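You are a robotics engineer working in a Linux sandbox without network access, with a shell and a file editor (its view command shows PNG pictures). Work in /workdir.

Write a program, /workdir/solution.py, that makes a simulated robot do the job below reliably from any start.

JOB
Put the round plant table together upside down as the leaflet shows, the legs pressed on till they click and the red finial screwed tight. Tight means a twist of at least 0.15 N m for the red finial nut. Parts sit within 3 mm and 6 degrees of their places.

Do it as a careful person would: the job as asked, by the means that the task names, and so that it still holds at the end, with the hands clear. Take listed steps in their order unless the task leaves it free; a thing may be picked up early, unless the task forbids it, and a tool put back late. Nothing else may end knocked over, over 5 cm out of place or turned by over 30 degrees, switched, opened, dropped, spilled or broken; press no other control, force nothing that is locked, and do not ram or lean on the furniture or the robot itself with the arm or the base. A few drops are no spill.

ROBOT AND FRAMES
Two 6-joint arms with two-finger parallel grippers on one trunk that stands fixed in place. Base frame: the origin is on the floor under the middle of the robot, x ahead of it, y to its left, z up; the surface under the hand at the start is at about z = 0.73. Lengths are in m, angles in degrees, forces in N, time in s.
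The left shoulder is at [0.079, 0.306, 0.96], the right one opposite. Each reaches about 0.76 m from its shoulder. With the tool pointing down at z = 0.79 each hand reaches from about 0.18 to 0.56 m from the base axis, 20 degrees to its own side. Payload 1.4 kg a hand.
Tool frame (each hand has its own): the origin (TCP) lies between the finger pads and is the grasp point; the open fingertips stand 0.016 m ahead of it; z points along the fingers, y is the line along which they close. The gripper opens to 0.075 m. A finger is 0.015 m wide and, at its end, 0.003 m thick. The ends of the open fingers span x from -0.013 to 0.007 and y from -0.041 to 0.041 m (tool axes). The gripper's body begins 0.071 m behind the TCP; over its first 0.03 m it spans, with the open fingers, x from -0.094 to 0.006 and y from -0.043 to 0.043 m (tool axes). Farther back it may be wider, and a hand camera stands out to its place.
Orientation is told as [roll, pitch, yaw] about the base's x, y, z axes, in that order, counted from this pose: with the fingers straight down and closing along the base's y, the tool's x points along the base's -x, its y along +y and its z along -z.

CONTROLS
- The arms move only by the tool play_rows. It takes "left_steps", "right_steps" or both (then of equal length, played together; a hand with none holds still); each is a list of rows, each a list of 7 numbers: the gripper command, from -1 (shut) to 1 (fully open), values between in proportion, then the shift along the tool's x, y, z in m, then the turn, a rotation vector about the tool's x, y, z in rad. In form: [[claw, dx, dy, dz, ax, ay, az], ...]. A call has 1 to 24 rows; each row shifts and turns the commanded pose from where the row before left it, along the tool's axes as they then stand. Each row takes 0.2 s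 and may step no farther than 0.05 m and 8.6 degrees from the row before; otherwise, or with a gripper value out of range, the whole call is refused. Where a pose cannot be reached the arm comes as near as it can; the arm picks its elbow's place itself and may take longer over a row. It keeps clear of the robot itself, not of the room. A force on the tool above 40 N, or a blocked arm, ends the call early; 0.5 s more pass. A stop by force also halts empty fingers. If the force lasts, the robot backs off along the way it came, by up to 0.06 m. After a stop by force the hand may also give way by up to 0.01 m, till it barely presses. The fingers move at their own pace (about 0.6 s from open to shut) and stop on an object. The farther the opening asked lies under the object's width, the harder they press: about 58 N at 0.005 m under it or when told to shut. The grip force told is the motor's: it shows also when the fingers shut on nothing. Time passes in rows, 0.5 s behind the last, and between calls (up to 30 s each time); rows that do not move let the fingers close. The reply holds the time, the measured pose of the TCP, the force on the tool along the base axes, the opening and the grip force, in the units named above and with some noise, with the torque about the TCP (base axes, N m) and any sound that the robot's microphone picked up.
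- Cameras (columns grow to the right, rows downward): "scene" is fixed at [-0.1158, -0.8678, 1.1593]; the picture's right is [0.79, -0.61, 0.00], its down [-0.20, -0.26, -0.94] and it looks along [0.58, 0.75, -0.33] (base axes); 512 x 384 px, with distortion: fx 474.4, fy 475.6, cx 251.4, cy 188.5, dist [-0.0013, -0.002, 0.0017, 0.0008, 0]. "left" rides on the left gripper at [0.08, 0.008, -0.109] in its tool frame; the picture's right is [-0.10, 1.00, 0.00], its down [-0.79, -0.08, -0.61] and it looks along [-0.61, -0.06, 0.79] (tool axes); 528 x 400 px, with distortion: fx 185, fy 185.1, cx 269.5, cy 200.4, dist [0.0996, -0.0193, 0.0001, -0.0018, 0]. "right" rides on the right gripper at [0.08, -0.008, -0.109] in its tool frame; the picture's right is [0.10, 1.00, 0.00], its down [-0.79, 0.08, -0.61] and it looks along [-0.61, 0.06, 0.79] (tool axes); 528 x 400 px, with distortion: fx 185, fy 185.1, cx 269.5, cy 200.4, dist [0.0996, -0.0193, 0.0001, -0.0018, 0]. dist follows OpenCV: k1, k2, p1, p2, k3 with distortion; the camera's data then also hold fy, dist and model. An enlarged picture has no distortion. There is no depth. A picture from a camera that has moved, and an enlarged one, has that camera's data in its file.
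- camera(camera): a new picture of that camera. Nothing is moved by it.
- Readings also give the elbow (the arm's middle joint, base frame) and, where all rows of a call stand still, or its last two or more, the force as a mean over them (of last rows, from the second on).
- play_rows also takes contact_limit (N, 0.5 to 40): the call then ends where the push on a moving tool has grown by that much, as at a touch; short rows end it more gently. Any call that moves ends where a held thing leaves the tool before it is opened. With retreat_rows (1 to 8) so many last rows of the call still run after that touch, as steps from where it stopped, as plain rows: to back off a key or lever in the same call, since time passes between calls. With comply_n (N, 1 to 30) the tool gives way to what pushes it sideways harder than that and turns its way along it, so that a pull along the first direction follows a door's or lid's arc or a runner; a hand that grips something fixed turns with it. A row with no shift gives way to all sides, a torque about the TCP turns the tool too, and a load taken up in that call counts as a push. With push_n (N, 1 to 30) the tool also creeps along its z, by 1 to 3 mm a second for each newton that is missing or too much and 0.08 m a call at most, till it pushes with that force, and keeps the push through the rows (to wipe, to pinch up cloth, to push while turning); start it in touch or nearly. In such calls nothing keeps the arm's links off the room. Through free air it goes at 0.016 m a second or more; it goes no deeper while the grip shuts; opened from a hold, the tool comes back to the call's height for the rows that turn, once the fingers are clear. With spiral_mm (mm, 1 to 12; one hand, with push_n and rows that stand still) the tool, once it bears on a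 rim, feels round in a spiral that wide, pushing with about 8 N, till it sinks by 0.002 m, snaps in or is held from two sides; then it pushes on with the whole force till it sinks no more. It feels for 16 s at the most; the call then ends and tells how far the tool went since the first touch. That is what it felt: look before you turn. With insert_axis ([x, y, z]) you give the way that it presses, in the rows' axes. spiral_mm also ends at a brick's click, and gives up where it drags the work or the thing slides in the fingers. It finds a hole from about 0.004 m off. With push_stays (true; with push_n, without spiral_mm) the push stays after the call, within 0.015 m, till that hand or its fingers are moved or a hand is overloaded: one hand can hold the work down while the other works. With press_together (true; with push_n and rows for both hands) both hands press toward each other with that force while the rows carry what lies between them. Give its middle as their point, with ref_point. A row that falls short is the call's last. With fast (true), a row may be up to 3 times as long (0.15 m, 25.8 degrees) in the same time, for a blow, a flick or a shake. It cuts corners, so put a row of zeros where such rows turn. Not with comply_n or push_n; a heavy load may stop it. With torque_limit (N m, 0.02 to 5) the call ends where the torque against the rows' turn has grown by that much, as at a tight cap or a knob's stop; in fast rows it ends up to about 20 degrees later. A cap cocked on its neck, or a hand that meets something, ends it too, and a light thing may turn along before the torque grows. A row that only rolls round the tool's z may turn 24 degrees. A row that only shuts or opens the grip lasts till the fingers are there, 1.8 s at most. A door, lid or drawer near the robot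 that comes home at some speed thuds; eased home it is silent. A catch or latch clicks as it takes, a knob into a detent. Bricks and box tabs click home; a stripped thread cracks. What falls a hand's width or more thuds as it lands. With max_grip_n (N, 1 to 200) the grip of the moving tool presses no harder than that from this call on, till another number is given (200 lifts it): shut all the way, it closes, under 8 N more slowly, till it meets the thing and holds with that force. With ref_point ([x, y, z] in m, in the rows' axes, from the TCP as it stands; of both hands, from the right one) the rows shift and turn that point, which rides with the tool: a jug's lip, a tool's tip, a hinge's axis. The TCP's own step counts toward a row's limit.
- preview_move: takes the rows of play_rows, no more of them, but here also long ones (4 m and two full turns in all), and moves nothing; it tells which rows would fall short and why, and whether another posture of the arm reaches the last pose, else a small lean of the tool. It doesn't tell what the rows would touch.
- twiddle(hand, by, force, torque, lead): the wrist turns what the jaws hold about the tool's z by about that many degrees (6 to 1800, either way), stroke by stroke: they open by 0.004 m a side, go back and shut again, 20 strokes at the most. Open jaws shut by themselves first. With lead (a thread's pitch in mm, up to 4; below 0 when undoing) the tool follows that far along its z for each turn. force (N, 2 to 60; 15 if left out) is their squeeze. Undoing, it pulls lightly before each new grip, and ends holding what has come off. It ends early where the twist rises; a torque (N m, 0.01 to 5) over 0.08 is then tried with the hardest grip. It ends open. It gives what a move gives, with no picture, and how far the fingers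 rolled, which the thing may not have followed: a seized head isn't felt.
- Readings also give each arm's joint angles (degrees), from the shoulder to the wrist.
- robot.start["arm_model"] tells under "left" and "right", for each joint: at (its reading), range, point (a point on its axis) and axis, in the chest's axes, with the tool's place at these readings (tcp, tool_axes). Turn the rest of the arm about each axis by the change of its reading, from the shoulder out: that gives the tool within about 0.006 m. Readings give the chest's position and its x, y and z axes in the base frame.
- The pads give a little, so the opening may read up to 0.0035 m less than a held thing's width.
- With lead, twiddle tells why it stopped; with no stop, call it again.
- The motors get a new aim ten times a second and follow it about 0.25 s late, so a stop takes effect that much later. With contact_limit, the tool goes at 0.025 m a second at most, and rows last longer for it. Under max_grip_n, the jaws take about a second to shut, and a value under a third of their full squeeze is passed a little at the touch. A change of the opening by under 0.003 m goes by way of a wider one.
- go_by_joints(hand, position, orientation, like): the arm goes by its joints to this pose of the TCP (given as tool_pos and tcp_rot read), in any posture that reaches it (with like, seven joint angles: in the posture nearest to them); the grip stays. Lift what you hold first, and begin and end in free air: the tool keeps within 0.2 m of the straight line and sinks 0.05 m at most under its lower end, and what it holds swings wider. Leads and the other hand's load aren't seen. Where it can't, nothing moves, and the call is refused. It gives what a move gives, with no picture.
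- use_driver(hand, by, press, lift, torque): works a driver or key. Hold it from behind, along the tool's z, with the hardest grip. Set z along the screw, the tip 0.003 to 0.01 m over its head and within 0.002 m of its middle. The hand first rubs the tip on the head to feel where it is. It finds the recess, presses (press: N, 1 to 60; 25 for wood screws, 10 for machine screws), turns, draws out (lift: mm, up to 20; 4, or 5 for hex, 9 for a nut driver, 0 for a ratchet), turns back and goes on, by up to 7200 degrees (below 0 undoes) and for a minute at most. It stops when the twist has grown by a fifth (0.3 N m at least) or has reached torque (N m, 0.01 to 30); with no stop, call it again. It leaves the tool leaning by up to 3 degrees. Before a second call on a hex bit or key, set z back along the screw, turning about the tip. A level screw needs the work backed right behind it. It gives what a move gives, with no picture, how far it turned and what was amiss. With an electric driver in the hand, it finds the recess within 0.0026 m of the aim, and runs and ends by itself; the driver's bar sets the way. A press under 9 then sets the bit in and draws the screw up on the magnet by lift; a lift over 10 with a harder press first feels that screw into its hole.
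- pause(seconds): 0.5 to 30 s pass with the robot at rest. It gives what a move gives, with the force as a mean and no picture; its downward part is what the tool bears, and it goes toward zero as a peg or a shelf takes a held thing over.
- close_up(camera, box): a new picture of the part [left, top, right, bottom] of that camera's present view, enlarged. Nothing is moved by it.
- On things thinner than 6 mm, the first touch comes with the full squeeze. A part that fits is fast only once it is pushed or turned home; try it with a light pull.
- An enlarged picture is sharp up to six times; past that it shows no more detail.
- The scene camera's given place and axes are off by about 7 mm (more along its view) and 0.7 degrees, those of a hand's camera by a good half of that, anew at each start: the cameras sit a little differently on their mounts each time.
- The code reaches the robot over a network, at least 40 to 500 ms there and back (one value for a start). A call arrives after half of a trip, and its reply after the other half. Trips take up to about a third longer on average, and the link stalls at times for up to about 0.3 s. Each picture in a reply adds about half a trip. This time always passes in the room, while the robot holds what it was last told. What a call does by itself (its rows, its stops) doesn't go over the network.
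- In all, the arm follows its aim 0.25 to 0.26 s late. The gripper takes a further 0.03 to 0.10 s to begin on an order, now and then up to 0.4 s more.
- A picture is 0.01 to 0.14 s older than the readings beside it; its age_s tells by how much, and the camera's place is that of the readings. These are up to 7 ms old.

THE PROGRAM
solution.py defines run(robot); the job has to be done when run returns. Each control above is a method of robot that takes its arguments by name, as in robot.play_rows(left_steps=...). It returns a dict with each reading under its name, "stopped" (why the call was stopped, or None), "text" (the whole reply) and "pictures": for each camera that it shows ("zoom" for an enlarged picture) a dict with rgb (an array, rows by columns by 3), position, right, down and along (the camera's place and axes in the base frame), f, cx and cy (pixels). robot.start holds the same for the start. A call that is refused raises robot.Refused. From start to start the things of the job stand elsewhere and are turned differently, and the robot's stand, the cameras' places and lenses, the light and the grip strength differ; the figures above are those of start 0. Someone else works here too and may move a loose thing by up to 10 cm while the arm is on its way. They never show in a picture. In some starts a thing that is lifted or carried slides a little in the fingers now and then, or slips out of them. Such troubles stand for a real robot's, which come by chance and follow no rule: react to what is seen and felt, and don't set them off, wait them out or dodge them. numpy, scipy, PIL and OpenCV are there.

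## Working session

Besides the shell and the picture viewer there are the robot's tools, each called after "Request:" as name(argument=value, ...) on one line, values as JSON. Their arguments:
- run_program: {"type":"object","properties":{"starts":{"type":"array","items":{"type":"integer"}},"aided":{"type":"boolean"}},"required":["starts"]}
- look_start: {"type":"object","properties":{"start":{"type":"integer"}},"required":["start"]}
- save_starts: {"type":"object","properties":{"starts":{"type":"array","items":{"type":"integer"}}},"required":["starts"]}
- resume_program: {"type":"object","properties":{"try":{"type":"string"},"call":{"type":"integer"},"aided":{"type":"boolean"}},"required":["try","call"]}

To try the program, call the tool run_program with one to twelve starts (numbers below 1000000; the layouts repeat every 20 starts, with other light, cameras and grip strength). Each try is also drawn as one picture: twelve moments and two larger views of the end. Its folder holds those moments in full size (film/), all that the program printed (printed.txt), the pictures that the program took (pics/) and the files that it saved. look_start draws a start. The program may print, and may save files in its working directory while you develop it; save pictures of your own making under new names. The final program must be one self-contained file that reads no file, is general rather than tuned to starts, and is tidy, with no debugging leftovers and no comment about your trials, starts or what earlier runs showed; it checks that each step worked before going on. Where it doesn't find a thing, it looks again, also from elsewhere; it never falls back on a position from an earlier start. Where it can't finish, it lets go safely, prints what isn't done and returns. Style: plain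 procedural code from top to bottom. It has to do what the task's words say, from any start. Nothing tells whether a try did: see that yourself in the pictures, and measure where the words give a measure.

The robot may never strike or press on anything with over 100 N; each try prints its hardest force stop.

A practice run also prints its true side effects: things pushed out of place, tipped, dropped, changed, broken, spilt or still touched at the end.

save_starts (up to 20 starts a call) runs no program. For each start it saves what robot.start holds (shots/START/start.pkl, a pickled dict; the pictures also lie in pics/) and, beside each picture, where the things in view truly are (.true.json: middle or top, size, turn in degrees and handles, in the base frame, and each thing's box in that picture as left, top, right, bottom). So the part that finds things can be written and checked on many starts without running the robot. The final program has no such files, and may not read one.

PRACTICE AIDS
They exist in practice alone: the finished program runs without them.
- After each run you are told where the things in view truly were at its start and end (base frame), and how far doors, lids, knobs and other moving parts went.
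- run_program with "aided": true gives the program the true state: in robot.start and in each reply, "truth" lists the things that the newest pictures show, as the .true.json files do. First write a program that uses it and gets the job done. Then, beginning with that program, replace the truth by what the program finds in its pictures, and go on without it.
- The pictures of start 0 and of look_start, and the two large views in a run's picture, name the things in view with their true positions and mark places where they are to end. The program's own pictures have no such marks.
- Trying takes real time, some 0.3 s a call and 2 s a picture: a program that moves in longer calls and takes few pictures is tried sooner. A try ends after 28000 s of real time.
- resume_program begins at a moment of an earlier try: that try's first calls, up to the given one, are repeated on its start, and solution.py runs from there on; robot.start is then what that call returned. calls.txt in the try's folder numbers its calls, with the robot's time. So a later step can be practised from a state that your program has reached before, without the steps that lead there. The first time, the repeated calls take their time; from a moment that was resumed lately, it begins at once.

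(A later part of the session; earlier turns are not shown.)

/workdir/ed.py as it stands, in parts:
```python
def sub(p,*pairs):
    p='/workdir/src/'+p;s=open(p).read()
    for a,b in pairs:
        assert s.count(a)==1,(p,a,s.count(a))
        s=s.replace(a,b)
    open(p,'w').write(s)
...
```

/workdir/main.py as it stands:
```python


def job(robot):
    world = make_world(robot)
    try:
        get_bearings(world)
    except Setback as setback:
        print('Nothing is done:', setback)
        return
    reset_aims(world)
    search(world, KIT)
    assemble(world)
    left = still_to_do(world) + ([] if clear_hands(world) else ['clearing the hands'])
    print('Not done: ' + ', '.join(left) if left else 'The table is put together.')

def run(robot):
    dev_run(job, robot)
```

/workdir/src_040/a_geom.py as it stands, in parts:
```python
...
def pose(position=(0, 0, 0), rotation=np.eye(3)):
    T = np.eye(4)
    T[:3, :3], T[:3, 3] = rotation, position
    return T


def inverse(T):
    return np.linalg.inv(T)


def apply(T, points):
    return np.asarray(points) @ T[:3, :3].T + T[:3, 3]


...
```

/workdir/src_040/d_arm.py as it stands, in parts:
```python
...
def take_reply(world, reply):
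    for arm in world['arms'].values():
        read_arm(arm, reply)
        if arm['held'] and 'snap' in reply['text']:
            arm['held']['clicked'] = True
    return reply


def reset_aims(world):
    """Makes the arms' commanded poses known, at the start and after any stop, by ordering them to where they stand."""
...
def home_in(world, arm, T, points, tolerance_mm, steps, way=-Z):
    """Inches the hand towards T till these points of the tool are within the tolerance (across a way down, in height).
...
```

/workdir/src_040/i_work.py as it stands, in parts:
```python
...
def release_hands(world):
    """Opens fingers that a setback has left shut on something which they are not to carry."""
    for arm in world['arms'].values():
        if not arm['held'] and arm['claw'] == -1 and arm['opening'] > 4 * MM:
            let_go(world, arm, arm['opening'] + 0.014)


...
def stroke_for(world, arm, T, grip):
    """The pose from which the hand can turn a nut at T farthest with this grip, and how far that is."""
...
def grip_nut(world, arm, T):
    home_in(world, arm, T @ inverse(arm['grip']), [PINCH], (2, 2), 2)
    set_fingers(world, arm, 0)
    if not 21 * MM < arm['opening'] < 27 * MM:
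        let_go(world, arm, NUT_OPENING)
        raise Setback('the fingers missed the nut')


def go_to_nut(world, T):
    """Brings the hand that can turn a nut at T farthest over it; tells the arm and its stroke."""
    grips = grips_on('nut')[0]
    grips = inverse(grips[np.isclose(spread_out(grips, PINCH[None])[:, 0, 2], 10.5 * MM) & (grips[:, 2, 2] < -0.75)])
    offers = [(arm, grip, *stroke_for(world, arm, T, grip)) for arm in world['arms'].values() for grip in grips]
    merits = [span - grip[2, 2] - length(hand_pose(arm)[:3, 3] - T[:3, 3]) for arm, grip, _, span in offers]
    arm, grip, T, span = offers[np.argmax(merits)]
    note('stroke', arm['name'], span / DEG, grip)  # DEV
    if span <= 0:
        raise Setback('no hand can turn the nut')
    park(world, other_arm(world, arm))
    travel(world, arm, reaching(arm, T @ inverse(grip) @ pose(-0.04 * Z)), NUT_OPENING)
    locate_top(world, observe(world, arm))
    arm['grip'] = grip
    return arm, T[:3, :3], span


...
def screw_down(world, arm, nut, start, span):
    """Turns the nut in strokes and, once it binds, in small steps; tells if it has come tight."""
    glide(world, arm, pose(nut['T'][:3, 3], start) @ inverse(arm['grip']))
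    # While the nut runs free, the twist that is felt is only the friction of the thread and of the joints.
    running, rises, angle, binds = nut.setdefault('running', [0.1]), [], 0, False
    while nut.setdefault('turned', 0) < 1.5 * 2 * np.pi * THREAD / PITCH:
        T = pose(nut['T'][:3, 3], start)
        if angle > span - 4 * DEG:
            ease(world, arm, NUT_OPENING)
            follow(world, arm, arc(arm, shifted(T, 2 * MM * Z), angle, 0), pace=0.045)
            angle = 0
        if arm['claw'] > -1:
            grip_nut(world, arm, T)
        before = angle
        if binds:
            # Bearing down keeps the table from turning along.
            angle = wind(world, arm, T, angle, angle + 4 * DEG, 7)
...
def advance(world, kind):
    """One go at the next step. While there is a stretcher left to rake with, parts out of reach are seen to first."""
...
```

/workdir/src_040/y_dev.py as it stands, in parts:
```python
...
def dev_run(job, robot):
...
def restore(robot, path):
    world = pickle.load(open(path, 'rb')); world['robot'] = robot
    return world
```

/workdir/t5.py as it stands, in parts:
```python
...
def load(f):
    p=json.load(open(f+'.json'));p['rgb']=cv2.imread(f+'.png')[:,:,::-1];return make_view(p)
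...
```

```bash
cd /workdir; head -11 runs/041_start265/printed.txt | sed -E 's/, \[0\.[0-9]+, 0\.9[0-9]*\]//g' | cut -c1-210; cat > solution.py <<'E'
import numpy as np, pickle
def nut(robot):
    r = robot.close_up(camera='right', box=[150, 60, 390, 240]); t = r['truth']; t = t['things'] if isinstance(t, dict) else t
    return [(x['yaw'], x['centre'][2]) for x in t if 'finial' in x['name'] or 'stud' in x['name']]
def run(robot):
    st, log = pickle.load(open('/workdir/runs/040_start265/log.pkl', 'rb'))
    for i in range(570, 584):
        n, k, r, t = log[i - 1]
        q = getattr(robot, n)(**k)
        print(i, q['clock'], r['clock'], q['right_ft_torque'][2], r['right_ft_torque'][2], q['right_opening'], r['right_opening'], nut(robot) if i > 578 else '')
E
```

```text
[(' stud', 45.0, 0, [0.506, -0.091, 0.9]), (' hole', 135.0, 0, [0.506, -0.091, 0.896]), ('l nut', -16.0, 0, [0.506, -0.091, 0.911])]
570 [-0.03, 0.01, 0.22] [2.4, -0.8, 6.3] 0.0239 [(' stud', 44.0, 0, [0.506, -0.091, 0.9]), (' hole', 134.0, 0, [0.506, -0.091, 0.896]), ('l nut', -18.0, 0, [0.506, -0.091, 0.911])]
571 [-0.02, -0.04, 0.44] [0.2, -1.5, 5.8] 0.0239 [(' stud', 44.0, 0, [0.506, -0.091, 0.9]), (' hole', 134.0, 0, [0.506, -0.091, 0.896]), ('l nut', -22.0, 0, [0.506, -0.091, 0.911])]
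572 [0.04, -0.09, 0.35] [-4.3, -2.9, 6.4] 0.0239 [(' stud', 44.0, 0, [0.506, -0.091, 0.9]), (' hole', 134.0, 0, [0.506, -0.091, 0.896]), ('l nut', -25.0, 0, [0.506, -0.091, 0.911])]
573 [0.09, -0.15, 0.05] [-4.2, -1.6, 0.1] 0.0239 [(' stud', 44.0, 0, [0.506, -0.091, 0.9]), (' hole', 134.0, 0, [0.506, -0.091, 0.896]), ('l nut', -25.0, 0, [0.506, -0.091, 0.911])]
574 [0.0, 0.04, 0.0] [-0.4, -0.1, 0.2] 0.0409 [(' stud', 44.0, 0, [0.506, -0.091, 0.9]), (' hole', 134.0, 0, [0.506, -0.091, 0.896]), ('l nut', -25.0, 0, [0.506, -0.091, 0.911])]
575 [0.02, -0.01, -0.07] [-0.1, 1.2, 0.0] 0.0409 [(' stud', 44.0, 0, [0.506, -0.091, 0.9]), (' hole', 134.0, 0, [0.506, -0.091, 0.896]), ('l nut', -25.0, 0, [0.506, -0.091, 0.911])]
576 [-0.01, 0.02, -0.04] [-0.1, 0.6, 0.8] 0.0409 [(' stud', 44.0, 0, [0.506, -0.091, 0.9]), (' hole', 134.0, 0, [0.506, -0.091, 0.896]), ('l nut', -25.0, 0, [0.506, -0.091, 0.911])]
577 [-0.03, -0.01, -0.01] [-3.6, -1.3, -0.4] 0.0235 [(' stud', 45.0, 0, [0.506, -0.091, 0.9]), (' hole', 135.0, 0, [0.505, -0.091, 0.896]), ('l nut', -25.0, 0, [0.506, -0.091, 0.911])]
578 [-0.03, 0.19, 0.36] [6.0, 1.6, 7.9] 0.0235 [(' stud', 44.0, 0, [0.505, -0.091, 0.9]), (' hole', 134.0, 0, [0.505, -0.091, 0.896]), ('l nut', -27.0, 0, [0.505, -0.091, 0.911])]
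579 [0.04, 0.39, 0.53] [8.4, 1.8, 7.7] 0.0235 [(' stud', 44.0, 0, [0.506, -0.091, 0.9]), (' hole', 134.0, 0, [0.505, -0.091, 0.896]), ('l nut', -30.0, 0, [0.506, -0.091, 0.911])]
```

Request:
resume_program(try="040_start265", call=569, aided=true)

```text
start 265: the program ran to its end; ended at 1133 s after 19 calls; force stops 0; side effects: stand upper is still touched; stand finial is still touched; picture: runs/042_start265/film.png
truly, at the start (base frame, m): walnut apron rail middle [0.316, -0.319, 0.736], turned -77.0 degrees; walnut bun foot middle [0.45, 0.151, 0.749], turned 176.0 degrees; walnut apron rail middle [0.625, -0.477, 0.754], turned 47.0 degrees; walnut bun foot middle [0.468, 0.353, 0.74], turned -105.0 degrees; walnut apron rail middle [0.682, -0.332, 0.736], turned 77.0 degrees; walnut bun foot middle [0.529, 0.117, 0.749], turned 118.0 degrees; walnut apron rail middle [0.517, -0.268, 0.754], turned -108.0 degrees; walnut bun foot middle [0.673, 0.018, 0.74], turned -103.0 degrees; stretcher with the stud middle [0.47, -0.355, 0.756], turned -90.0 degrees; stretcher with the middle hole middle [0.405, -0.355, 0.753], turned -90.0 degrees; turned table leg middle [0.59, 0.265, 0.817], turned -90.0 degrees; turned table leg middle [0.59, 0.203, 0.817], turned -90.0 degrees; turned table leg middle [0.59, 0.141, 0.817], turned -90.0 degrees; turned table leg middle [0.59, 0.079, 0.817], turned -90.0 degrees; red finial nut middle [0.318, 0.092, 0.739], turned 46.0 degrees; round plant table top middle [0.505, -0.09, 0.755], turned -90.0 degrees
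truly, at the end (base frame, m): walnut apron rail middle [0.566, -0.091, 0.77], turned 90.0 degrees; walnut bun foot middle [0.45, 0.151, 0.749], turned 176.0 degrees; walnut apron rail middle [0.505, -0.151, 0.77], turned -1.0 degrees; walnut bun foot middle [0.468, 0.353, 0.74], turned -105.0 degrees; walnut apron rail middle [0.446, -0.09, 0.77], turned -90.0 degrees; walnut bun foot middle [0.529, 0.117, 0.749], turned 118.0 degrees; walnut apron rail middle [0.507, -0.031, 0.77], turned 180.0 degrees; walnut bun foot middle [0.673, 0.018, 0.74], turned -103.0 degrees; stretcher with the stud middle [0.505, -0.091, 0.9], turned 44.0 degrees; stretcher with the middle hole middle [0.505, -0.091, 0.896], turned 134.0 degrees; turned table leg middle [0.565, -0.151, 0.833], turned -77.0 degrees; turned table leg middle [0.566, -0.031, 0.833], turned -76.0 degrees; turned table leg middle [0.445, -0.15, 0.833], turned -76.0 degrees; turned table leg middle [0.446, -0.03, 0.833], turned -91.0 degrees; red finial nut middle [0.505, -0.091, 0.911], turned -48.0 degrees; round plant table top middle [0.506, -0.091, 0.755], turned -90.0 degrees
570 1111.7 1111.7 0.3 0.26 0.0239 0.0239 
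571 1113.0 1112.8 0.44 0.32 0.0239 0.0239 
572 1114.1 1113.9 0.39 0.43 0.0239 0.0239 
573 1115.4 1115.2 0.01 0.04 0.0239 0.0239 
574 1116.7 1116.9 0.04 -0.02 0.0409 0.0409 
575 1120.4 1120.6 -0.08 -0.07 0.0409 0.0409 
576 1121.5 1121.7 -0.03 -0.01 0.0409 0.0409 
577 1122.8 1123.1 -0.04 0.0 0.0236 0.0236 
578 1123.9 1124.2 0.16 0.16 0.0236 0.0236 
579 1125.1 1125.3 0.22 0.16 0.0236 0.0236 [(44.0, 0.9), (-32.0, 0.911)]
580 1126.8 1126.4 0.14 0.11 0.0236 0.0236 [(44.0, 0.9), (-36.0, 0.911)]
581 1128.5 1127.5 0.2 0.16 0.0236 0.0236 [(44.0, 0.9), (-40.0, 0.911)]
582 1130.2 1129.0 0.17 0.1 0.0236 0.0236 [(44.0, 0.9), (-44.0, 0.911)]
583 1131.9 1130.3 0.19 0.21 0.0236 0.0236 [(44.0, 0.9), (-48.0, 0.911)]
```

```bash
cd /workdir && cat > solution.py <<'E'
import numpy as np, pickle
def nut(robot):
    r = robot.close_up(camera='right', box=[150, 60, 390, 240]); t = r['truth']; t = t['things'] if isinstance(t, dict) else t
    return [(x['yaw'], x['centre'][2]) for x in t if 'finial' in x['name'] or 'stud' in x['name']]
def run(robot):
    st, log = pickle.load(open('/workdir/runs/040_start265/log.pkl', 'rb'))
    for i in range(570, 595):
        n, k, r, t = log[i - 1]
        if i == 589:
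            from scipy.spatial.transform import Rotation as R
            M = R.from_euler('xyz', q['right_tcp_rot'], degrees=True).as_matrix() @ np.diag([-1., 1, -1])
            up = M.T @ np.array([0, 0, 1.])
            z0 = q['right_tool_pos'][2]
            q = robot.play_rows(right_steps=[[-1, *(up * 0.028), 0, 0, -0.015]]); print(q['right_tool_pos'][2] - z0, q['right_wrist_force'])
            q = robot.play_rows(right_steps=[[0.1, 0, 0, 0, 0, 0, 0]]); print(q['right_tool_pos'][2] - z0)
            for _ in range(10):
                if q['right_tool_pos'][2] - z0 > 0.0018: break
                q = robot.play_rows(right_steps=[[0.1, *(up * 0.0015), 0, 0, 0]]); print(q['right_tool_pos'][2] - z0)
            q = robot.play_rows(right_steps=[[-1, 0, 0, 0, 0, 0, 0]])
            q = robot.play_rows(right_steps=[[-1, *(up * -0.03), 0, 0, 0]])
        q = getattr(robot, n)(**k)
        print(i, q['right_ft_torque'][2], r['right_ft_torque'][2], q['right_opening'], q['right_wrist_force'][2], nut(robot) if i > 587 else '', [l for l in q['text'].split('\n') if 'sound' in l or 'hear' in l])
E
```

```text
(no output)
```

Request:
resume_program(try="040_start265", call=569, aided=true)

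```text
start 265: the program ran to its end; ended at 1152 s after 36 calls; force stops 0; side effects: stand finial is still touched; picture: runs/043_start265/film.png
truly, at the start (base frame, m): walnut apron rail middle [0.316, -0.319, 0.736], turned -77.0 degrees; walnut bun foot middle [0.45, 0.151, 0.749], turned 176.0 degrees; walnut apron rail middle [0.625, -0.477, 0.754], turned 47.0 degrees; walnut bun foot middle [0.468, 0.353, 0.74], turned -105.0 degrees; walnut apron rail middle [0.682, -0.332, 0.736], turned 77.0 degrees; walnut bun foot middle [0.529, 0.117, 0.749], turned 118.0 degrees; walnut apron rail middle [0.517, -0.268, 0.754], turned -108.0 degrees; walnut bun foot middle [0.673, 0.018, 0.74], turned -103.0 degrees; stretcher with the stud middle [0.47, -0.355, 0.756], turned -90.0 degrees; stretcher with the middle hole middle [0.405, -0.355, 0.753], turned -90.0 degrees; turned table leg middle [0.59, 0.265, 0.817], turned -90.0 degrees; turned table leg middle [0.59, 0.203, 0.817], turned -90.0 degrees; turned table leg middle [0.59, 0.141, 0.817], turned -90.0 degrees; turned table leg middle [0.59, 0.079, 0.817], turned -90.0 degrees; red finial nut middle [0.318, 0.092, 0.739], turned 46.0 degrees; round plant table top middle [0.505, -0.09, 0.755], turned -90.0 degrees
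truly, at the end (base frame, m): walnut apron rail middle [0.566, -0.092, 0.77], turned 89.0 degrees; walnut bun foot middle [0.45, 0.151, 0.749], turned 176.0 degrees; walnut apron rail middle [0.505, -0.151, 0.77], turned -1.0 degrees; walnut bun foot middle [0.468, 0.353, 0.74], turned -105.0 degrees; walnut apron rail middle [0.445, -0.09, 0.77], turned -91.0 degrees; walnut bun foot middle [0.529, 0.117, 0.749], turned 118.0 degrees; walnut apron rail middle [0.507, -0.031, 0.77], turned 179.0 degrees; walnut bun foot middle [0.673, 0.018, 0.74], turned -103.0 degrees; stretcher with the stud middle [0.506, -0.091, 0.9], turned 44.0 degrees; stretcher with the middle hole middle [0.506, -0.091, 0.896], turned 134.0 degrees; turned table leg middle [0.565, -0.152, 0.833], turned -78.0 degrees; turned table leg middle [0.566, -0.032, 0.833], turned -77.0 degrees; turned table leg middle [0.445, -0.15, 0.833], turned -77.0 degrees; turned table leg middle [0.446, -0.031, 0.833], turned -91.0 degrees; red finial nut middle [0.506, -0.091, 0.911], turned -68.0 degrees; round plant table top middle [0.505, -0.091, 0.755], turned -91.0 degrees
570 0.22 0.26 0.0239 6.7  []
571 0.42 0.32 0.0239 5.8  []
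572 0.37 0.43 0.0239 5.4  []
573 0.02 0.04 0.0239 1.5  []
574 0.01 -0.02 0.0409 0.0  []
575 -0.05 -0.07 0.0409 -3.5  []
576 -0.02 -0.01 0.0409 -1.2  []
577 -0.01 0.0 0.0236 -0.1  []
578 0.15 0.16 0.0236 7.5  []
579 0.15 0.16 0.0236 5.6  []
580 0.16 0.11 0.0236 7.9  []
581 0.19 0.16 0.0236 8.0  []
582 0.23 0.1 0.0236 8.2  []
583 0.18 0.21 0.0236 8.3  []
584 0.2 0.2 0.0236 8.1  []
585 0.16 0.19 0.0236 7.0  []
586 0.17 0.27 0.0236 7.1  []
587 0.18 0.21 0.0236 6.9  []
588 0.21 0.23 0.0236 2.3 [(44.0, 0.9), (-68.0, 0.911)] []
0.013700000000000045 [-5.0, -3.1, -4.1]
0.01200000000000001
589 0.06 0.18 0.0 14.4 [(44.0, 0.9), (-68.0, 0.911)] []
590 0.1 0.18 0.0 10.3 [(44.0, 0.9), (-68.0, 0.911)] []
591 0.07 0.21 0.0 5.5 [(44.0, 0.9), (-68.0, 0.911)] []
592 0.08 0.29 0.0 11.1 [(44.0, 0.9), (-68.0, 0.911)] []
593 0.11 0.24 0.0 11.3 [(44.0, 0.9), (-68.0, 0.911)] []
594 0.05 0.22 0.0 11.9 [(44.0, 0.9), (-68.0, 0.911)] []
```

```bash
cd /workdir && export PYTHONPATH=/workdir && python3 - <<'E'
from ed import *
sub('i_work.py',('''    home_in(world, arm, T @ inverse(arm['grip']), [PINCH], (2, 2), 2)
''','''    home_in(world, arm, T @ inverse(arm['grip']), [PINCH], (2.5, 1.5), 3)
'''),
('''    offers = [(arm, grip, *stroke_for(world, arm, T, grip))''','''    # Fingertips that touched the stretcher would mask the nut's twist.
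    grips = [grip @ pose((apply(inverse(grip), FINGER_POINTS[1])[:, 2].min() - 4.5 * MM) * Z) for grip in grips]
    offers = [(arm, grip, *stroke_for(world, arm, T, grip))'''),
('''        T = pose(nut['T'][:3, 3], start)
        if angle > span - 4 * DEG:
''','''        # Where it binds without coming tight, the fingers may be rubbing, and take a higher grip.
        T = pose(nut['T'][:3, 3] + len(rises) // 7 * 1.2 * MM * Z, start)
        if angle > span - 4 * DEG or len(rises) in (7, 14):
'''))
E
ls runs/040_start265/world_4* runs/040_start265/world_5*; cat > m71.py <<'E'


def truth_nut(robot):
    r = robot.camera(camera='right'); t = r['truth']; t = t['things'] if isinstance(t, dict) else t
    return [(x['yaw'], x['centre'][2]) for x in t if 'finial' in x['name'] or 'stud' in x['name']]
def job(robot):
    st, log = pickle.load(open('/workdir/runs/040_start265/log.pkl', 'rb'))
    for i in range(570, 589):
        n, k, r, t = log[i - 1]
        q = getattr(robot, n)(**k); print(q['right_ft_torque'][2], end=' ')
    print(truth_nut(robot))
    world = restore(robot, '/workdir/runs/040_start265/world_598.pkl')
    take_reply(world, q); reset_aims(world); arm = world['arms']['right']; arm['claw'] = -1
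    release_hands(world)
    for _ in range(2):
        with suppress(Setback): advance(world, 'tightening')
        print(truth_nut(robot))
    print('\n'.join(l[:90] for l in NOTES if 'wind' in l or 'rises' in l or 'TEXT' in l or 'stroke' in l))

def run(robot):
    dev_run(job, robot)
E
./mk.sh m71.py
```

```text
runs/040_start265/world_428.pkl
runs/040_start265/world_598.pkl
```

Request:
resume_program(try="040_start265", call=569, aided=true)

```text
start 265: the program ran to its end; ended at 1184 s after 55 calls; force stops 0; side effects: none; picture: runs/044_start265/film.png
truly, at the start (base frame, m): walnut apron rail middle [0.316, -0.319, 0.736], turned -77.0 degrees; walnut bun foot middle [0.45, 0.151, 0.749], turned 176.0 degrees; walnut apron rail middle [0.625, -0.477, 0.754], turned 47.0 degrees; walnut bun foot middle [0.468, 0.353, 0.74], turned -105.0 degrees; walnut apron rail middle [0.682, -0.332, 0.736], turned 77.0 degrees; walnut bun foot middle [0.529, 0.117, 0.749], turned 118.0 degrees; walnut apron rail middle [0.517, -0.268, 0.754], turned -108.0 degrees; walnut bun foot middle [0.673, 0.018, 0.74], turned -103.0 degrees; stretcher with the stud middle [0.47, -0.355, 0.756], turned -90.0 degrees; stretcher with the middle hole middle [0.405, -0.355, 0.753], turned -90.0 degrees; turned table leg middle [0.59, 0.265, 0.817], turned -90.0 degrees; turned table leg middle [0.59, 0.203, 0.817], turned -90.0 degrees; turned table leg middle [0.59, 0.141, 0.817], turned -90.0 degrees; turned table leg middle [0.59, 0.079, 0.817], turned -90.0 degrees; red finial nut middle [0.318, 0.092, 0.739], turned 46.0 degrees; round plant table top middle [0.505, -0.09, 0.755], turned -90.0 degrees
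truly, at the end (base frame, m): walnut apron rail middle [0.564, -0.091, 0.77], turned 88.0 degrees; walnut bun foot middle [0.45, 0.151, 0.749], turned 176.0 degrees; walnut apron rail middle [0.502, -0.15, 0.77], turned -2.0 degrees; walnut bun foot middle [0.468, 0.353, 0.74], turned -105.0 degrees; walnut apron rail middle [0.444, -0.088, 0.77], turned -92.0 degrees; walnut bun foot middle [0.529, 0.117, 0.749], turned 118.0 degrees; walnut apron rail middle [0.506, -0.029, 0.77], turned 178.0 degrees; walnut bun foot middle [0.673, 0.018, 0.74], turned -103.0 degrees; stretcher with the stud middle [0.504, -0.089, 0.9], turned 43.0 degrees; stretcher with the middle hole middle [0.504, -0.089, 0.896], turned 133.0 degrees; turned table leg middle [0.562, -0.151, 0.833], turned -79.0 degrees; turned table leg middle [0.566, -0.031, 0.833], turned -78.0 degrees; turned table leg middle [0.442, -0.148, 0.833], turned -78.0 degrees; turned table leg middle [0.446, -0.028, 0.833], turned -92.0 degrees; red finial nut middle [0.504, -0.089, 0.911], turned -69.0 degrees; round plant table top middle [0.504, -0.089, 0.755], turned -92.0 degrees
0.3 0.44 0.39 0.01 0.04 -0.08 -0.03 -0.04 0.16 0.22 0.18 0.23 0.19 0.18 0.21 0.23 0.19 0.28 0.28 [(44.0, 0.9), (-68.0, 0.911)]
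[(42.0, 0.9), (-70.0, 0.911)]
[(43.0, 0.9), (-69.0, 0.911)]
25 1143s stroke right 120 <7.0 0.0 20.8 yaw 180.0 tilt 142.5>
32 1154s TEXT play_rows stopped in row 3 (right hand): the torque grew by the amount asked
34 1156s wind 0.815 -0.00168 <0.3 0.2 -1.1 yaw -0.8 tilt 2.6>
35 1158s wind 4.81 0.47 <-0.5 1.0 -3.7 yaw -3.3 tilt 0.4>
36 1159s wind 8.81 0.529 <-0.3 0.7 -3.9 yaw -6.5 tilt 0.7>
36 1159s rises [0.373 0.432]
41 1164s stroke right 120 <5.2 0.0 21.5 yaw 180.0 tilt 150.0>
46 1173s TEXT play_rows stopped in row 2 (right hand): the torque grew by the amount asked
48 1175s wind 1.96 -0.0408 <-0.1 0.3 0.2 yaw -2.0 tilt 0.2>
49 1176s wind 5.96 0.49 <0.3 0.7 -1.2 yaw -4.3 tilt 1.1>
50 1177s wind 9.96 0.485 <-0.4 1.0 -1.7 yaw -8.0 tilt 1.0>
50 1177s rises [0.394 0.389]
calls 55 pics 7 real 158 cpu 3 MB 205
```

```bash
cd /workdir && export PYTHONPATH=/workdir && python3 - <<'E'
from ed import *
sub('i_work.py',('merits = [span - grip[2, 2] -','merits = [span - 6 * grip[2, 2] -'))
E
./mk.sh main.py; python3 final.py /tmp/final.py
```

```text
unused globals: ['TENON_SPAN', 'finger']
duplicates: set()
2434 lines; over 120: 0 max 120
note( 0; keep( 0; DEV 0; pickle 0; truth 0; open( 0; 
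```

Request:
run_program(starts=[285,272,255,256,257,258,259,260,261,264], aided=true)

```text
start 285: the program ran to its end; ended at 1393 s after 807 calls; force stops 0; side effects: none; picture: runs/045_start285/film.png
truly, at the start (base frame, m): walnut apron rail middle [0.316, -0.319, 0.736], turned -77.0 degrees; walnut bun foot middle [0.45, 0.151, 0.749], turned 176.0 degrees; walnut apron rail middle [0.625, -0.477, 0.754], turned 47.0 degrees; walnut bun foot middle [0.468, 0.353, 0.74], turned -105.0 degrees; walnut apron rail middle [0.682, -0.332, 0.736], turned 77.0 degrees; walnut bun foot middle [0.529, 0.117, 0.749], turned 118.0 degrees; walnut apron rail middle [0.517, -0.268, 0.754], turned -108.0 degrees; walnut bun foot middle [0.673, 0.018, 0.74], turned -103.0 degrees; stretcher with the stud middle [0.47, -0.355, 0.756], turned -90.0 degrees; stretcher with the middle hole middle [0.405, -0.355, 0.753], turned -90.0 degrees; turned table leg middle [0.59, 0.265, 0.817], turned -90.0 degrees; turned table leg middle [0.59, 0.203, 0.817], turned -90.0 degrees; turned table leg middle [0.59, 0.141, 0.817], turned -90.0 degrees; turned table leg middle [0.59, 0.079, 0.817], turned -90.0 degrees; red finial nut middle [0.318, 0.092, 0.739], turned 46.0 degrees; round plant table top middle [0.505, -0.09, 0.755], turned -90.0 degrees
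truly, at the end (base frame, m): walnut apron rail middle [0.563, -0.092, 0.77], turned 90.0 degrees; walnut bun foot middle [0.563, -0.151, 0.912], turned 175.0 degrees; walnut apron rail middle [0.503, -0.151, 0.77], turned -1.0 degrees; walnut bun foot middle [0.563, -0.031, 0.912], turned 34.0 degrees; walnut apron rail middle [0.443, -0.091, 0.77], turned -90.0 degrees; walnut bun foot middle [0.442, -0.151, 0.912], turned 132.0 degrees; walnut apron rail middle [0.504, -0.031, 0.77], turned 180.0 degrees; walnut bun foot middle [0.444, -0.031, 0.912], turned -105.0 degrees; stretcher with the stud middle [0.503, -0.091, 0.9], turned 44.0 degrees; stretcher with the middle hole middle [0.503, -0.091, 0.896], turned 135.0 degrees; turned table leg middle [0.562, -0.152, 0.833], turned -77.0 degrees; turned table leg middle [0.563, -0.032, 0.833], turned -165.0 degrees; turned table leg middle [0.443, -0.031, 0.833], turned 170.0 degrees; turned table leg middle [0.442, -0.151, 0.833], turned -90.0 degrees; red finial nut middle [0.503, -0.091, 0.911], turned -70.0 degrees
Setback: the fingers missed the rail
Setback: no grip leads the leg to its place
Setback: the foot is not seen where it was
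The table is put together.
calls 807 pics 176 real 2143 cpu 255 MB 269

start 272: the program ran to its end; ended at 1240 s after 795 calls; force stops 0; side effects: none; picture: runs/045_start272/film.png
truly, at the start (base frame, m): walnut apron rail middle [0.49, -0.32, 0.754], turned -114.0 degrees; walnut bun foot middle [0.42, 0.227, 0.749], turned 143.0 degrees; walnut apron rail middle [0.337, -0.359, 0.745], turned -85.0 degrees; walnut bun foot middle [0.43, 0.324, 0.743], turned -70.0 degrees; walnut apron rail middle [0.721, -0.381, 0.745], turned -144.0 degrees; walnut bun foot middle [0.489, 0.244, 0.749], turned -140.0 degrees; walnut apron rail middle [0.525, -0.465, 0.754], turned 0.0 degrees; walnut bun foot middle [0.673, 0.178, 0.74], turned -165.0 degrees; stretcher with the stud middle [0.384, -0.244, 0.748], turned 177.0 degrees; stretcher with the middle hole middle [0.397, -0.381, 0.753], turned 85.0 degrees; turned table leg middle [0.59, 0.265, 0.817], turned -90.0 degrees; turned table leg middle [0.59, 0.203, 0.817], turned -90.0 degrees; turned table leg middle [0.59, 0.141, 0.817], turned -90.0 degrees; turned table leg middle [0.59, 0.079, 0.817], turned -90.0 degrees; red finial nut middle [0.486, 0.365, 0.739], turned -147.0 degrees; round plant table top middle [0.505, -0.09, 0.755], turned -90.0 degrees
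truly, at the end (base frame, m): walnut apron rail middle [0.504, -0.029, 0.77], turned -179.0 degrees; walnut bun foot middle [0.565, -0.149, 0.912], turned 52.0 degrees; walnut apron rail middle [0.564, -0.089, 0.77], turned 90.0 degrees; walnut bun foot middle [0.564, -0.029, 0.912], turned -57.0 degrees; walnut apron rail middle [0.445, -0.09, 0.77], turned -90.0 degrees; walnut bun foot middle [0.445, -0.15, 0.912], turned -95.0 degrees; walnut apron rail middle [0.505, -0.149, 0.77], turned 1.0 degrees; walnut bun foot middle [0.444, -0.03, 0.912], turned 150.0 degrees; stretcher with the stud middle [0.505, -0.09, 0.9], turned -135.0 degrees; stretcher with the middle hole middle [0.505, -0.09, 0.896], turned -44.0 degrees; turned table leg middle [0.565, -0.149, 0.833], turned -76.0 degrees; turned table leg middle [0.564, -0.029, 0.833], turned -61.0 degrees; turned table leg middle [0.445, -0.15, 0.833], turned -91.0 degrees; turned table leg middle [0.444, -0.03, 0.833], turned -90.0 degrees; red finial nut middle [0.505, -0.09, 0.911], turned -153.0 degrees
Setback: the rail does not go on
The table is put together.
calls 795 pics 150 real 1958 cpu 126 MB 290

start 255: the program ran to its end; ended at 949 s after 600 calls; force stops 0; side effects: none; picture: runs/045_start255/film.png
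truly, at the start (base frame, m): walnut apron rail middle [0.551, -0.262, 0.754], turned 85.0 degrees; walnut bun foot middle [0.422, 0.337, 0.74], turned -131.0 degrees; walnut apron rail middle [0.576, -0.38, 0.751], turned -169.0 degrees; walnut bun foot middle [0.606, 0.18, 0.74], turned -134.0 degrees; walnut apron rail middle [0.267, -0.344, 0.754], turned -81.0 degrees; walnut bun foot middle [0.352, 0.339, 0.74], turned 25.0 degrees; walnut apron rail middle [0.59, -0.477, 0.736], turned 91.0 degrees; walnut bun foot middle [0.279, 0.205, 0.749], turned -103.0 degrees; stretcher with the stud middle [0.386, -0.359, 0.754], turned -103.0 degrees; stretcher with the middle hole middle [0.305, -0.355, 0.753], turned -90.0 degrees; turned table leg middle [0.49, 0.265, 0.817], turned -90.0 degrees; turned table leg middle [0.49, 0.203, 0.817], turned -90.0 degrees; turned table leg middle [0.49, 0.141, 0.817], turned -90.0 degrees; turned table leg middle [0.49, 0.079, 0.817], turned -90.0 degrees; red finial nut middle [0.567, 0.232, 0.743], turned -18.0 degrees; round plant table top middle [0.405, -0.09, 0.755], turned -90.0 degrees
truly, at the end (base frame, m): walnut apron rail middle [0.406, -0.03, 0.77], turned 0.0 degrees; walnut bun foot middle [0.465, -0.03, 0.912], turned -132.0 degrees; walnut apron rail middle [0.406, -0.15, 0.77], turned -179.0 degrees; walnut bun foot middle [0.345, -0.03, 0.912], turned -163.0 degrees; walnut apron rail middle [0.465, -0.09, 0.77], turned 90.0 degrees; walnut bun foot middle [0.346, -0.15, 0.912], turned -20.0 degrees; walnut apron rail middle [0.346, -0.09, 0.77], turned -90.0 degrees; walnut bun foot middle [0.465, -0.15, 0.912], turned -134.0 degrees; stretcher with the stud middle [0.405, -0.091, 0.9], turned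 -135.0 degrees; stretcher with the middle hole middle [0.405, -0.09, 0.896], turned 135.0 degrees; turned table leg middle [0.465, -0.15, 0.833], turned 166.0 degrees; turned table leg middle [0.345, -0.15, 0.833], turned -76.0 degrees; turned table leg middle [0.465, -0.03, 0.833], turned -60.0 degrees; turned table leg middle [0.345, -0.03, 0.833], turned -90.0 degrees; red finial nut middle [0.405, -0.091, 0.911], turned -30.0 degrees
The table is put together.
calls 600 pics 136 real 1475 cpu 134 MB 300

start 256: the program ran to its end; ended at 954 s after 574 calls; force stops 0; side effects: none; picture: runs/045_start256/film.png
truly, at the start (base frame, m): walnut apron rail middle [0.472, -0.372, 0.754], turned 178.0 degrees; walnut bun foot middle [0.312, 0.261, 0.749], turned 60.0 degrees; walnut apron rail middle [0.584, -0.48, 0.745], turned 85.0 degrees; walnut bun foot middle [0.443, 0.255, 0.749], turned 100.0 degrees; walnut apron rail middle [0.479, -0.276, 0.754], turned 94.0 degrees; walnut bun foot middle [0.304, 0.128, 0.749], turned 7.0 degrees; walnut apron rail middle [0.578, -0.378, 0.75], turned -132.0 degrees; walnut bun foot middle [0.263, 0.074, 0.749], turned 133.0 degrees; stretcher with the stud middle [0.376, -0.41, 0.756], turned -101.0 degrees; stretcher with the middle hole middle [0.305, -0.355, 0.753], turned -90.0 degrees; turned table leg middle [0.49, 0.265, 0.817], turned -90.0 degrees; turned table leg middle [0.49, 0.203, 0.817], turned -90.0 degrees; turned table leg middle [0.49, 0.141, 0.817], turned -90.0 degrees; turned table leg middle [0.49, 0.079, 0.817], turned -90.0 degrees; red finial nut middle [0.202, -0.235, 0.739], turned -85.0 degrees; yellow cloth middle [0.56, 0.429, 0.746], its own corners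 [[0.547, 0.525, 0.731], [0.475, 0.428, 0.731], [0.547, 0.339, 0.738], [0.656, 0.505, 0.732]], 30% lying open
truly, at the end (base frame, m): walnut apron rail middle [0.405, -0.03, 0.77], turned 180.0 degrees; walnut bun foot middle [0.464, -0.15, 0.912], turned -75.0 degrees; walnut apron rail middle [0.345, -0.09, 0.77], turned 90.0 degrees; walnut bun foot middle [0.344, -0.03, 0.912], turned 116.0 degrees; walnut apron rail middle [0.464, -0.09, 0.77], turned 90.0 degrees; walnut bun foot middle [0.344, -0.15, 0.912], turned -143.0 degrees; walnut apron rail middle [0.405, -0.15, 0.77], turned 180.0 degrees; walnut bun foot middle [0.464, -0.031, 0.912], turned 28.0 degrees; stretcher with the stud middle [0.405, -0.09, 0.9], turned -136.0 degrees; stretcher with the middle hole middle [0.405, -0.09, 0.896], turned -45.0 degrees; turned table leg middle [0.464, -0.15, 0.833], turned -106.0 degrees; turned table leg middle [0.344, -0.15, 0.833], turned 74.0 degrees; turned table leg middle [0.465, -0.03, 0.833], turned -60.0 degrees; turned table leg middle [0.345, -0.03, 0.833], turned -91.0 degrees; red finial nut middle [0.405, -0.09, 0.911], turned 171.0 degrees
(second look)
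The table is put together.
calls 574 pics 128 real 1475 cpu 115 MB 247

start 257: the program ran to its end; ended at 1176 s after 682 calls; force stops 0; side effects: none; picture: runs/045_start257/film.png
truly, at the start (base frame, m): walnut apron rail middle [0.566, 0.109, 0.745], turned -28.0 degrees; walnut bun foot middle [0.353, 0.586, 0.749], turned -18.0 degrees; walnut apron rail middle [0.282, 0.175, 0.754], turned 84.0 degrees; walnut bun foot middle [0.228, 0.483, 0.74], turned -92.0 degrees; walnut apron rail middle [0.226, 0.247, 0.754], turned -83.0 degrees; walnut bun foot middle [0.3, 0.631, 0.749], turned -125.0 degrees; walnut apron rail middle [0.453, 0.24, 0.754], turned 166.0 degrees; walnut bun foot middle [0.243, 0.365, 0.749], turned -133.0 degrees; stretcher with the stud middle [0.325, 0.184, 0.756], turned 78.0 degrees; stretcher with the middle hole middle [0.253, 0.172, 0.753], turned -102.0 degrees; turned table leg middle [0.562, 0.74, 0.817], turned -102.0 degrees; turned table leg middle [0.55, 0.679, 0.817], turned -102.0 degrees; turned table leg middle [0.537, 0.618, 0.817], turned -102.0 degrees; turned table leg middle [0.524, 0.558, 0.817], turned -102.0 degrees; red finial nut middle [0.631, 0.76, 0.748], turned -174.0 degrees; round plant table top middle [0.406, 0.41, 0.755], turned -102.0 degrees
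truly, at the end (base frame, m): walnut apron rail middle [0.345, 0.422, 0.77], turned 78.0 degrees; walnut bun foot middle [0.333, 0.363, 0.912], turned -36.0 degrees; walnut apron rail middle [0.417, 0.468, 0.77], turned 167.0 degrees; walnut bun foot middle [0.45, 0.339, 0.912], turned -75.0 degrees; walnut apron rail middle [0.463, 0.397, 0.77], turned 78.0 degrees; walnut bun foot middle [0.358, 0.481, 0.912], turned 164.0 degrees; walnut apron rail middle [0.392, 0.35, 0.77], turned 168.0 degrees; walnut bun foot middle [0.476, 0.456, 0.913], turned 39.0 degrees; stretcher with the stud middle [0.405, 0.41, 0.9], turned 33.0 degrees; stretcher with the middle hole middle [0.405, 0.41, 0.896], turned -57.0 degrees; turned table leg middle [0.333, 0.363, 0.833], turned -83.0 degrees; turned table leg middle [0.358, 0.481, 0.833], turned -105.0 degrees; turned table leg middle [0.451, 0.338, 0.833], turned -102.0 degrees; turned table leg middle [0.476, 0.456, 0.833], turned -103.0 degrees; red finial nut middle [0.405, 0.41, 0.911], turned -151.0 degrees; round plant table top middle [0.404, 0.409, 0.755], turned -102.0 degrees
Setback: the upper slipped out of the fingers
The table is put together.
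calls 682 pics 181 real 1850 cpu 216 MB 284

start 258: the program ran to its end; ended at 836 s after 520 calls; force stops 0; side effects: none; picture: runs/045_start258/film.png
truly, at the start (base frame, m): walnut apron rail middle [0.574, -0.234, 0.75], turned 121.0 degrees; walnut bun foot middle [0.315, 0.303, 0.749], turned -40.0 degrees; walnut apron rail middle [0.42, -0.463, 0.754], turned 90.0 degrees; walnut bun foot middle [0.58, 0.099, 0.74], turned -23.0 degrees; walnut apron rail middle [0.431, -0.346, 0.754], turned 110.0 degrees; walnut bun foot middle [0.332, 0.232, 0.749], turned -105.0 degrees; walnut apron rail middle [0.487, -0.364, 0.754], turned 83.0 degrees; walnut bun foot middle [0.582, -0.069, 0.74], turned 32.0 degrees; stretcher with the stud middle [0.548, -0.436, 0.748], turned -77.0 degrees; stretcher with the middle hole middle [0.305, -0.355, 0.753], turned -90.0 degrees; turned table leg middle [0.49, 0.265, 0.817], turned -90.0 degrees; turned table leg middle [0.49, 0.203, 0.817], turned -90.0 degrees; turned table leg middle [0.49, 0.141, 0.817], turned -90.0 degrees; turned table leg middle [0.49, 0.079, 0.817], turned -90.0 degrees; red finial nut middle [0.443, 0.089, 0.748], turned -161.0 degrees; yellow cloth middle [0.56, 0.429, 0.746], its own corners [[0.547, 0.525, 0.731], [0.475, 0.428, 0.731], [0.547, 0.339, 0.738], [0.656, 0.505, 0.732]], 30% lying open
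truly, at the end (base frame, m): walnut apron rail middle [0.344, -0.09, 0.77], turned 90.0 degrees; walnut bun foot middle [0.464, -0.15, 0.912], turned -26.0 degrees; walnut apron rail middle [0.404, -0.03, 0.77], turned -180.0 degrees; walnut bun foot middle [0.463, -0.03, 0.912], turned -83.0 degrees; walnut apron rail middle [0.464, -0.09, 0.77], turned -90.0 degrees; walnut bun foot middle [0.343, -0.15, 0.912], turned -90.0 degrees; walnut apron rail middle [0.404, -0.15, 0.77], turned 0.0 degrees; walnut bun foot middle [0.344, -0.03, 0.912], turned -58.0 degrees; stretcher with the stud middle [0.404, -0.09, 0.9], turned 45.0 degrees; stretcher with the middle hole middle [0.404, -0.09, 0.896], turned -45.0 degrees; turned table leg middle [0.464, -0.15, 0.833], turned -59.0 degrees; turned table leg middle [0.344, -0.15, 0.833], turned -60.0 degrees; turned table leg middle [0.464, -0.03, 0.833], turned -75.0 degrees; turned table leg middle [0.344, -0.03, 0.833], turned -90.0 degrees; red finial nut middle [0.404, -0.09, 0.911], turned -109.0 degrees
The table is put together.
calls 520 pics 125 real 1401 cpu 103 MB 257

start 259: the program ran to its end; ended at 1011 s after 634 calls; force stops 0; side effects: none; picture: runs/045_start259/film.png
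truly, at the start (base frame, m): walnut apron rail middle [0.576, -0.34, 0.736], turned -88.0 degrees; walnut bun foot middle [0.337, 0.238, 0.749], turned -143.0 degrees; walnut apron rail middle [0.425, -0.402, 0.754], turned 56.0 degrees; walnut bun foot middle [0.569, 0.311, 0.74], turned 103.0 degrees; walnut apron rail middle [0.207, -0.317, 0.745], turned -131.0 degrees; walnut bun foot middle [0.434, 0.136, 0.749], turned -87.0 degrees; walnut apron rail middle [0.662, -0.393, 0.745], turned -179.0 degrees; walnut bun foot middle [0.36, 0.073, 0.749], turned 22.0 degrees; stretcher with the stud middle [0.45, -0.255, 0.748], turned -2.0 degrees; stretcher with the middle hole middle [0.305, -0.355, 0.753], turned -90.0 degrees; turned table leg middle [0.49, 0.265, 0.817], turned -90.0 degrees; turned table leg middle [0.49, 0.203, 0.817], turned -90.0 degrees; turned table leg middle [0.49, 0.141, 0.817], turned -90.0 degrees; turned table leg middle [0.49, 0.079, 0.817], turned -90.0 degrees; red finial nut middle [0.202, 0.069, 0.739], turned -68.0 degrees; round plant table top middle [0.405, -0.09, 0.755], turned -90.0 degrees
truly, at the end (base frame, m): walnut apron rail middle [0.343, -0.091, 0.77], turned 89.0 degrees; walnut bun foot middle [0.463, -0.151, 0.912], turned 82.0 degrees; walnut apron rail middle [0.404, -0.031, 0.77], turned 0.0 degrees; walnut bun foot middle [0.343, -0.03, 0.912], turned -16.0 degrees; walnut apron rail middle [0.463, -0.091, 0.77], turned -90.0 degrees; walnut bun foot middle [0.463, -0.031, 0.912], turned -81.0 degrees; walnut apron rail middle [0.403, -0.151, 0.77], turned -180.0 degrees; walnut bun foot middle [0.343, -0.151, 0.912], turned 20.0 degrees; stretcher with the stud middle [0.404, -0.091, 0.9],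 turned 44.0 degrees; stretcher with the middle hole middle [0.404, -0.09, 0.896], turned -45.0 degrees; turned table leg middle [0.463, -0.151, 0.833], turned 119.0 degrees; turned table leg middle [0.343, -0.15, 0.833], turned 165.0 degrees; turned table leg middle [0.463, -0.031, 0.833], turned -60.0 degrees; turned table leg middle [0.343, -0.03, 0.833], turned -93.0 degrees; red finial nut middle [0.404, -0.091, 0.911], turned 157.0 degrees
Setback: the fingers do not get down to the rail
The table is put together.
calls 634 pics 142 real 1633 cpu 183 MB 270

start 260: the program ran to its end; ended at 918 s after 599 calls; force stops 0; side effects: none; picture: runs/045_start260/film.png
truly, at the start (base frame, m): walnut apron rail middle [0.58, -0.478, 0.751], turned 172.0 degrees; walnut bun foot middle [0.243, -0.015, 0.744], turned 17.0 degrees; walnut apron rail middle [0.548, -0.317, 0.754], turned 30.0 degrees; walnut bun foot middle [0.46, 0.361, 0.74], turned 6.0 degrees; walnut apron rail middle [0.443, -0.358, 0.754], turned 175.0 degrees; walnut bun foot middle [0.423, 0.18, 0.749], turned 14.0 degrees; walnut apron rail middle [0.578, -0.417, 0.751], turned 21.0 degrees; walnut bun foot middle [0.594, 0.216, 0.74], turned 19.0 degrees; stretcher with the stud middle [0.37, -0.355, 0.756], turned -90.0 degrees; stretcher with the middle hole middle [0.305, -0.355, 0.753], turned -90.0 degrees; turned table leg middle [0.49, 0.265, 0.817], turned -90.0 degrees; turned table leg middle [0.49, 0.203, 0.817], turned -90.0 degrees; turned table leg middle [0.49, 0.141, 0.817], turned -90.0 degrees; turned table leg middle [0.49, 0.079, 0.817], turned -90.0 degrees; red finial nut middle [0.259, 0.264, 0.748], turned -81.0 degrees; round plant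 table top middle [0.405, -0.09, 0.755], turned -90.0 degrees
truly, at the end (base frame, m): walnut apron rail middle [0.345, -0.091, 0.77], turned -90.0 degrees; walnut bun foot middle [0.465, -0.03, 0.912], turned -88.0 degrees; walnut apron rail middle [0.405, -0.031, 0.77], turned 0.0 degrees; walnut bun foot middle [0.345, -0.15, 0.912], turned 48.0 degrees; walnut apron rail middle [0.465, -0.091, 0.77], turned -91.0 degrees; walnut bun foot middle [0.465, -0.15, 0.912], turned 44.0 degrees; walnut apron rail middle [0.405, -0.15, 0.77], turned 0.0 degrees; walnut bun foot middle [0.345, -0.031, 0.912], turned 19.0 degrees; stretcher with the stud middle [0.405, -0.09, 0.9], turned 45.0 degrees; stretcher with the middle hole middle [0.405, -0.09, 0.896], turned -45.0 degrees; turned table leg middle [0.465, -0.15, 0.833], turned -90.0 degrees; turned table leg middle [0.345, -0.15, 0.833], turned -90.0 degrees; turned table leg middle [0.465, -0.03, 0.833], turned 165.0 degrees; turned table leg middle [0.345, -0.03, 0.833], turned -90.0 degrees; red finial nut middle [0.405, -0.09, 0.911], turned 150.0 degrees
Setback: no grip leads the nut to its place
The table is put together.
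calls 599 pics 137 real 1460 cpu 123 MB 249

start 261: the program ran to its end; ended at 998 s after 591 calls; force stops 0; side effects: none; picture: runs/045_start261/film.png
truly, at the start (base frame, m): walnut apron rail middle [0.351, -0.31, 0.754], turned -79.0 degrees; walnut bun foot middle [0.31, 0.12, 0.749], turned -29.0 degrees; walnut apron rail middle [0.416, -0.232, 0.754], turned -179.0 degrees; walnut bun foot middle [0.593, 0.262, 0.74], turned -18.0 degrees; walnut apron rail middle [0.212, -0.33, 0.745], turned -142.0 degrees; walnut bun foot middle [0.199, 0.0, 0.74], turned 145.0 degrees; walnut apron rail middle [0.548, -0.519, 0.745], turned 53.0 degrees; walnut bun foot middle [0.241, 0.127, 0.74], turned -46.0 degrees; stretcher with the stud middle [0.397, -0.401, 0.752], turned -89.0 degrees; stretcher with the middle hole middle [0.574, -0.276, 0.736], turned 94.0 degrees; turned table leg middle [0.49, 0.265, 0.817], turned -90.0 degrees; turned table leg middle [0.49, 0.203, 0.817], turned -90.0 degrees; turned table leg middle [0.49, 0.141, 0.817], turned -90.0 degrees; turned table leg middle [0.49, 0.079, 0.817], turned -90.0 degrees; red finial nut middle [0.33, 0.271, 0.748], turned 28.0 degrees; round plant table top middle [0.405, -0.09, 0.755], turned -90.0 degrees
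truly, at the end (base frame, m): walnut apron rail middle [0.404, -0.029, 0.77], turned -180.0 degrees; walnut bun foot middle [0.343, -0.149, 0.912], turned -17.0 degrees; walnut apron rail middle [0.404, -0.149, 0.77], turned -180.0 degrees; walnut bun foot middle [0.344, -0.029, 0.912], turned -112.0 degrees; walnut apron rail middle [0.464, -0.089, 0.77], turned -90.0 degrees; walnut bun foot middle [0.463, -0.029, 0.912], turned 55.0 degrees; walnut apron rail middle [0.343, -0.089, 0.77], turned -90.0 degrees; walnut bun foot middle [0.463, -0.149, 0.912], turned -137.0 degrees; stretcher with the stud middle [0.403, -0.089, 0.9], turned 45.0 degrees; stretcher with the middle hole middle [0.404, -0.089, 0.896], turned 135.0 degrees; turned table leg middle [0.464, -0.149, 0.833], turned -120.0 degrees; turned table leg middle [0.344, -0.149, 0.833], turned -74.0 degrees; turned table leg middle [0.463, -0.029, 0.833], turned -165.0 degrees; turned table leg middle [0.343, -0.029, 0.833], turned -89.0 degrees; red finial nut middle [0.403, -0.089, 0.911], turned 41.0 degrees
Setback: the foot is not seen where it was
The table is put together.
calls 591 pics 140 real 1555 cpu 156 MB 240

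start 264: the program ran to its end; ended at 809 s after 525 calls; force stops 0; side effects: none; picture: runs/045_start264/film.png
truly, at the start (base frame, m): walnut apron rail middle [0.548, -0.333, 0.754], turned -92.0 degrees; walnut bun foot middle [0.346, 0.133, 0.749], turned 8.0 degrees; walnut apron rail middle [0.486, -0.247, 0.754], turned -163.0 degrees; walnut bun foot middle [0.582, 0.175, 0.74], turned 161.0 degrees; walnut apron rail middle [0.22, -0.239, 0.75], turned 18.0 degrees; walnut bun foot middle [0.498, 0.335, 0.74], turned 97.0 degrees; walnut apron rail middle [0.427, -0.481, 0.754], turned 114.0 degrees; walnut bun foot middle [0.258, 0.25, 0.749], turned 147.0 degrees; stretcher with the stud middle [0.37, -0.355, 0.756], turned -90.0 degrees; stretcher with the middle hole middle [0.309, -0.341, 0.753], turned 86.0 degrees; turned table leg middle [0.49, 0.265, 0.817], turned -90.0 degrees; turned table leg middle [0.49, 0.203, 0.817], turned -90.0 degrees; turned table leg middle [0.49, 0.141, 0.817], turned -90.0 degrees; turned table leg middle [0.49, 0.079, 0.817], turned -90.0 degrees; red finial nut middle [0.233, -0.024, 0.739], turned -3.0 degrees; round plant table top middle [0.405, -0.09, 0.755], turned -90.0 degrees
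truly, at the end (base frame, m): walnut apron rail middle [0.343, -0.092, 0.77], turned -89.0 degrees; walnut bun foot middle [0.344, -0.151, 0.912], turned 9.0 degrees; walnut apron rail middle [0.404, -0.151, 0.77], turned -179.0 degrees; walnut bun foot middle [0.343, -0.032, 0.912], turned 57.0 degrees; walnut apron rail middle [0.463, -0.091, 0.77], turned 91.0 degrees; walnut bun foot middle [0.463, -0.03, 0.912], turned 143.0 degrees; walnut apron rail middle [0.403, -0.031, 0.77], turned -179.0 degrees; walnut bun foot middle [0.464, -0.15, 0.912], turned 29.0 degrees; stretcher with the stud middle [0.404, -0.091, 0.9], turned 45.0 degrees; stretcher with the middle hole middle [0.404, -0.091, 0.896], turned 135.0 degrees; turned table leg middle [0.464, -0.15, 0.833], turned -164.0 degrees; turned table leg middle [0.344, -0.152, 0.833], turned -150.0 degrees; turned table leg middle [0.463, -0.03, 0.833], turned 151.0 degrees; turned table leg middle [0.343, -0.032, 0.833], turned -89.0 degrees; red finial nut middle [0.404, -0.091, 0.911], turned 66.0 degrees
The table is put together.
calls 525 pics 133 real 1334 cpu 100 MB 256
```

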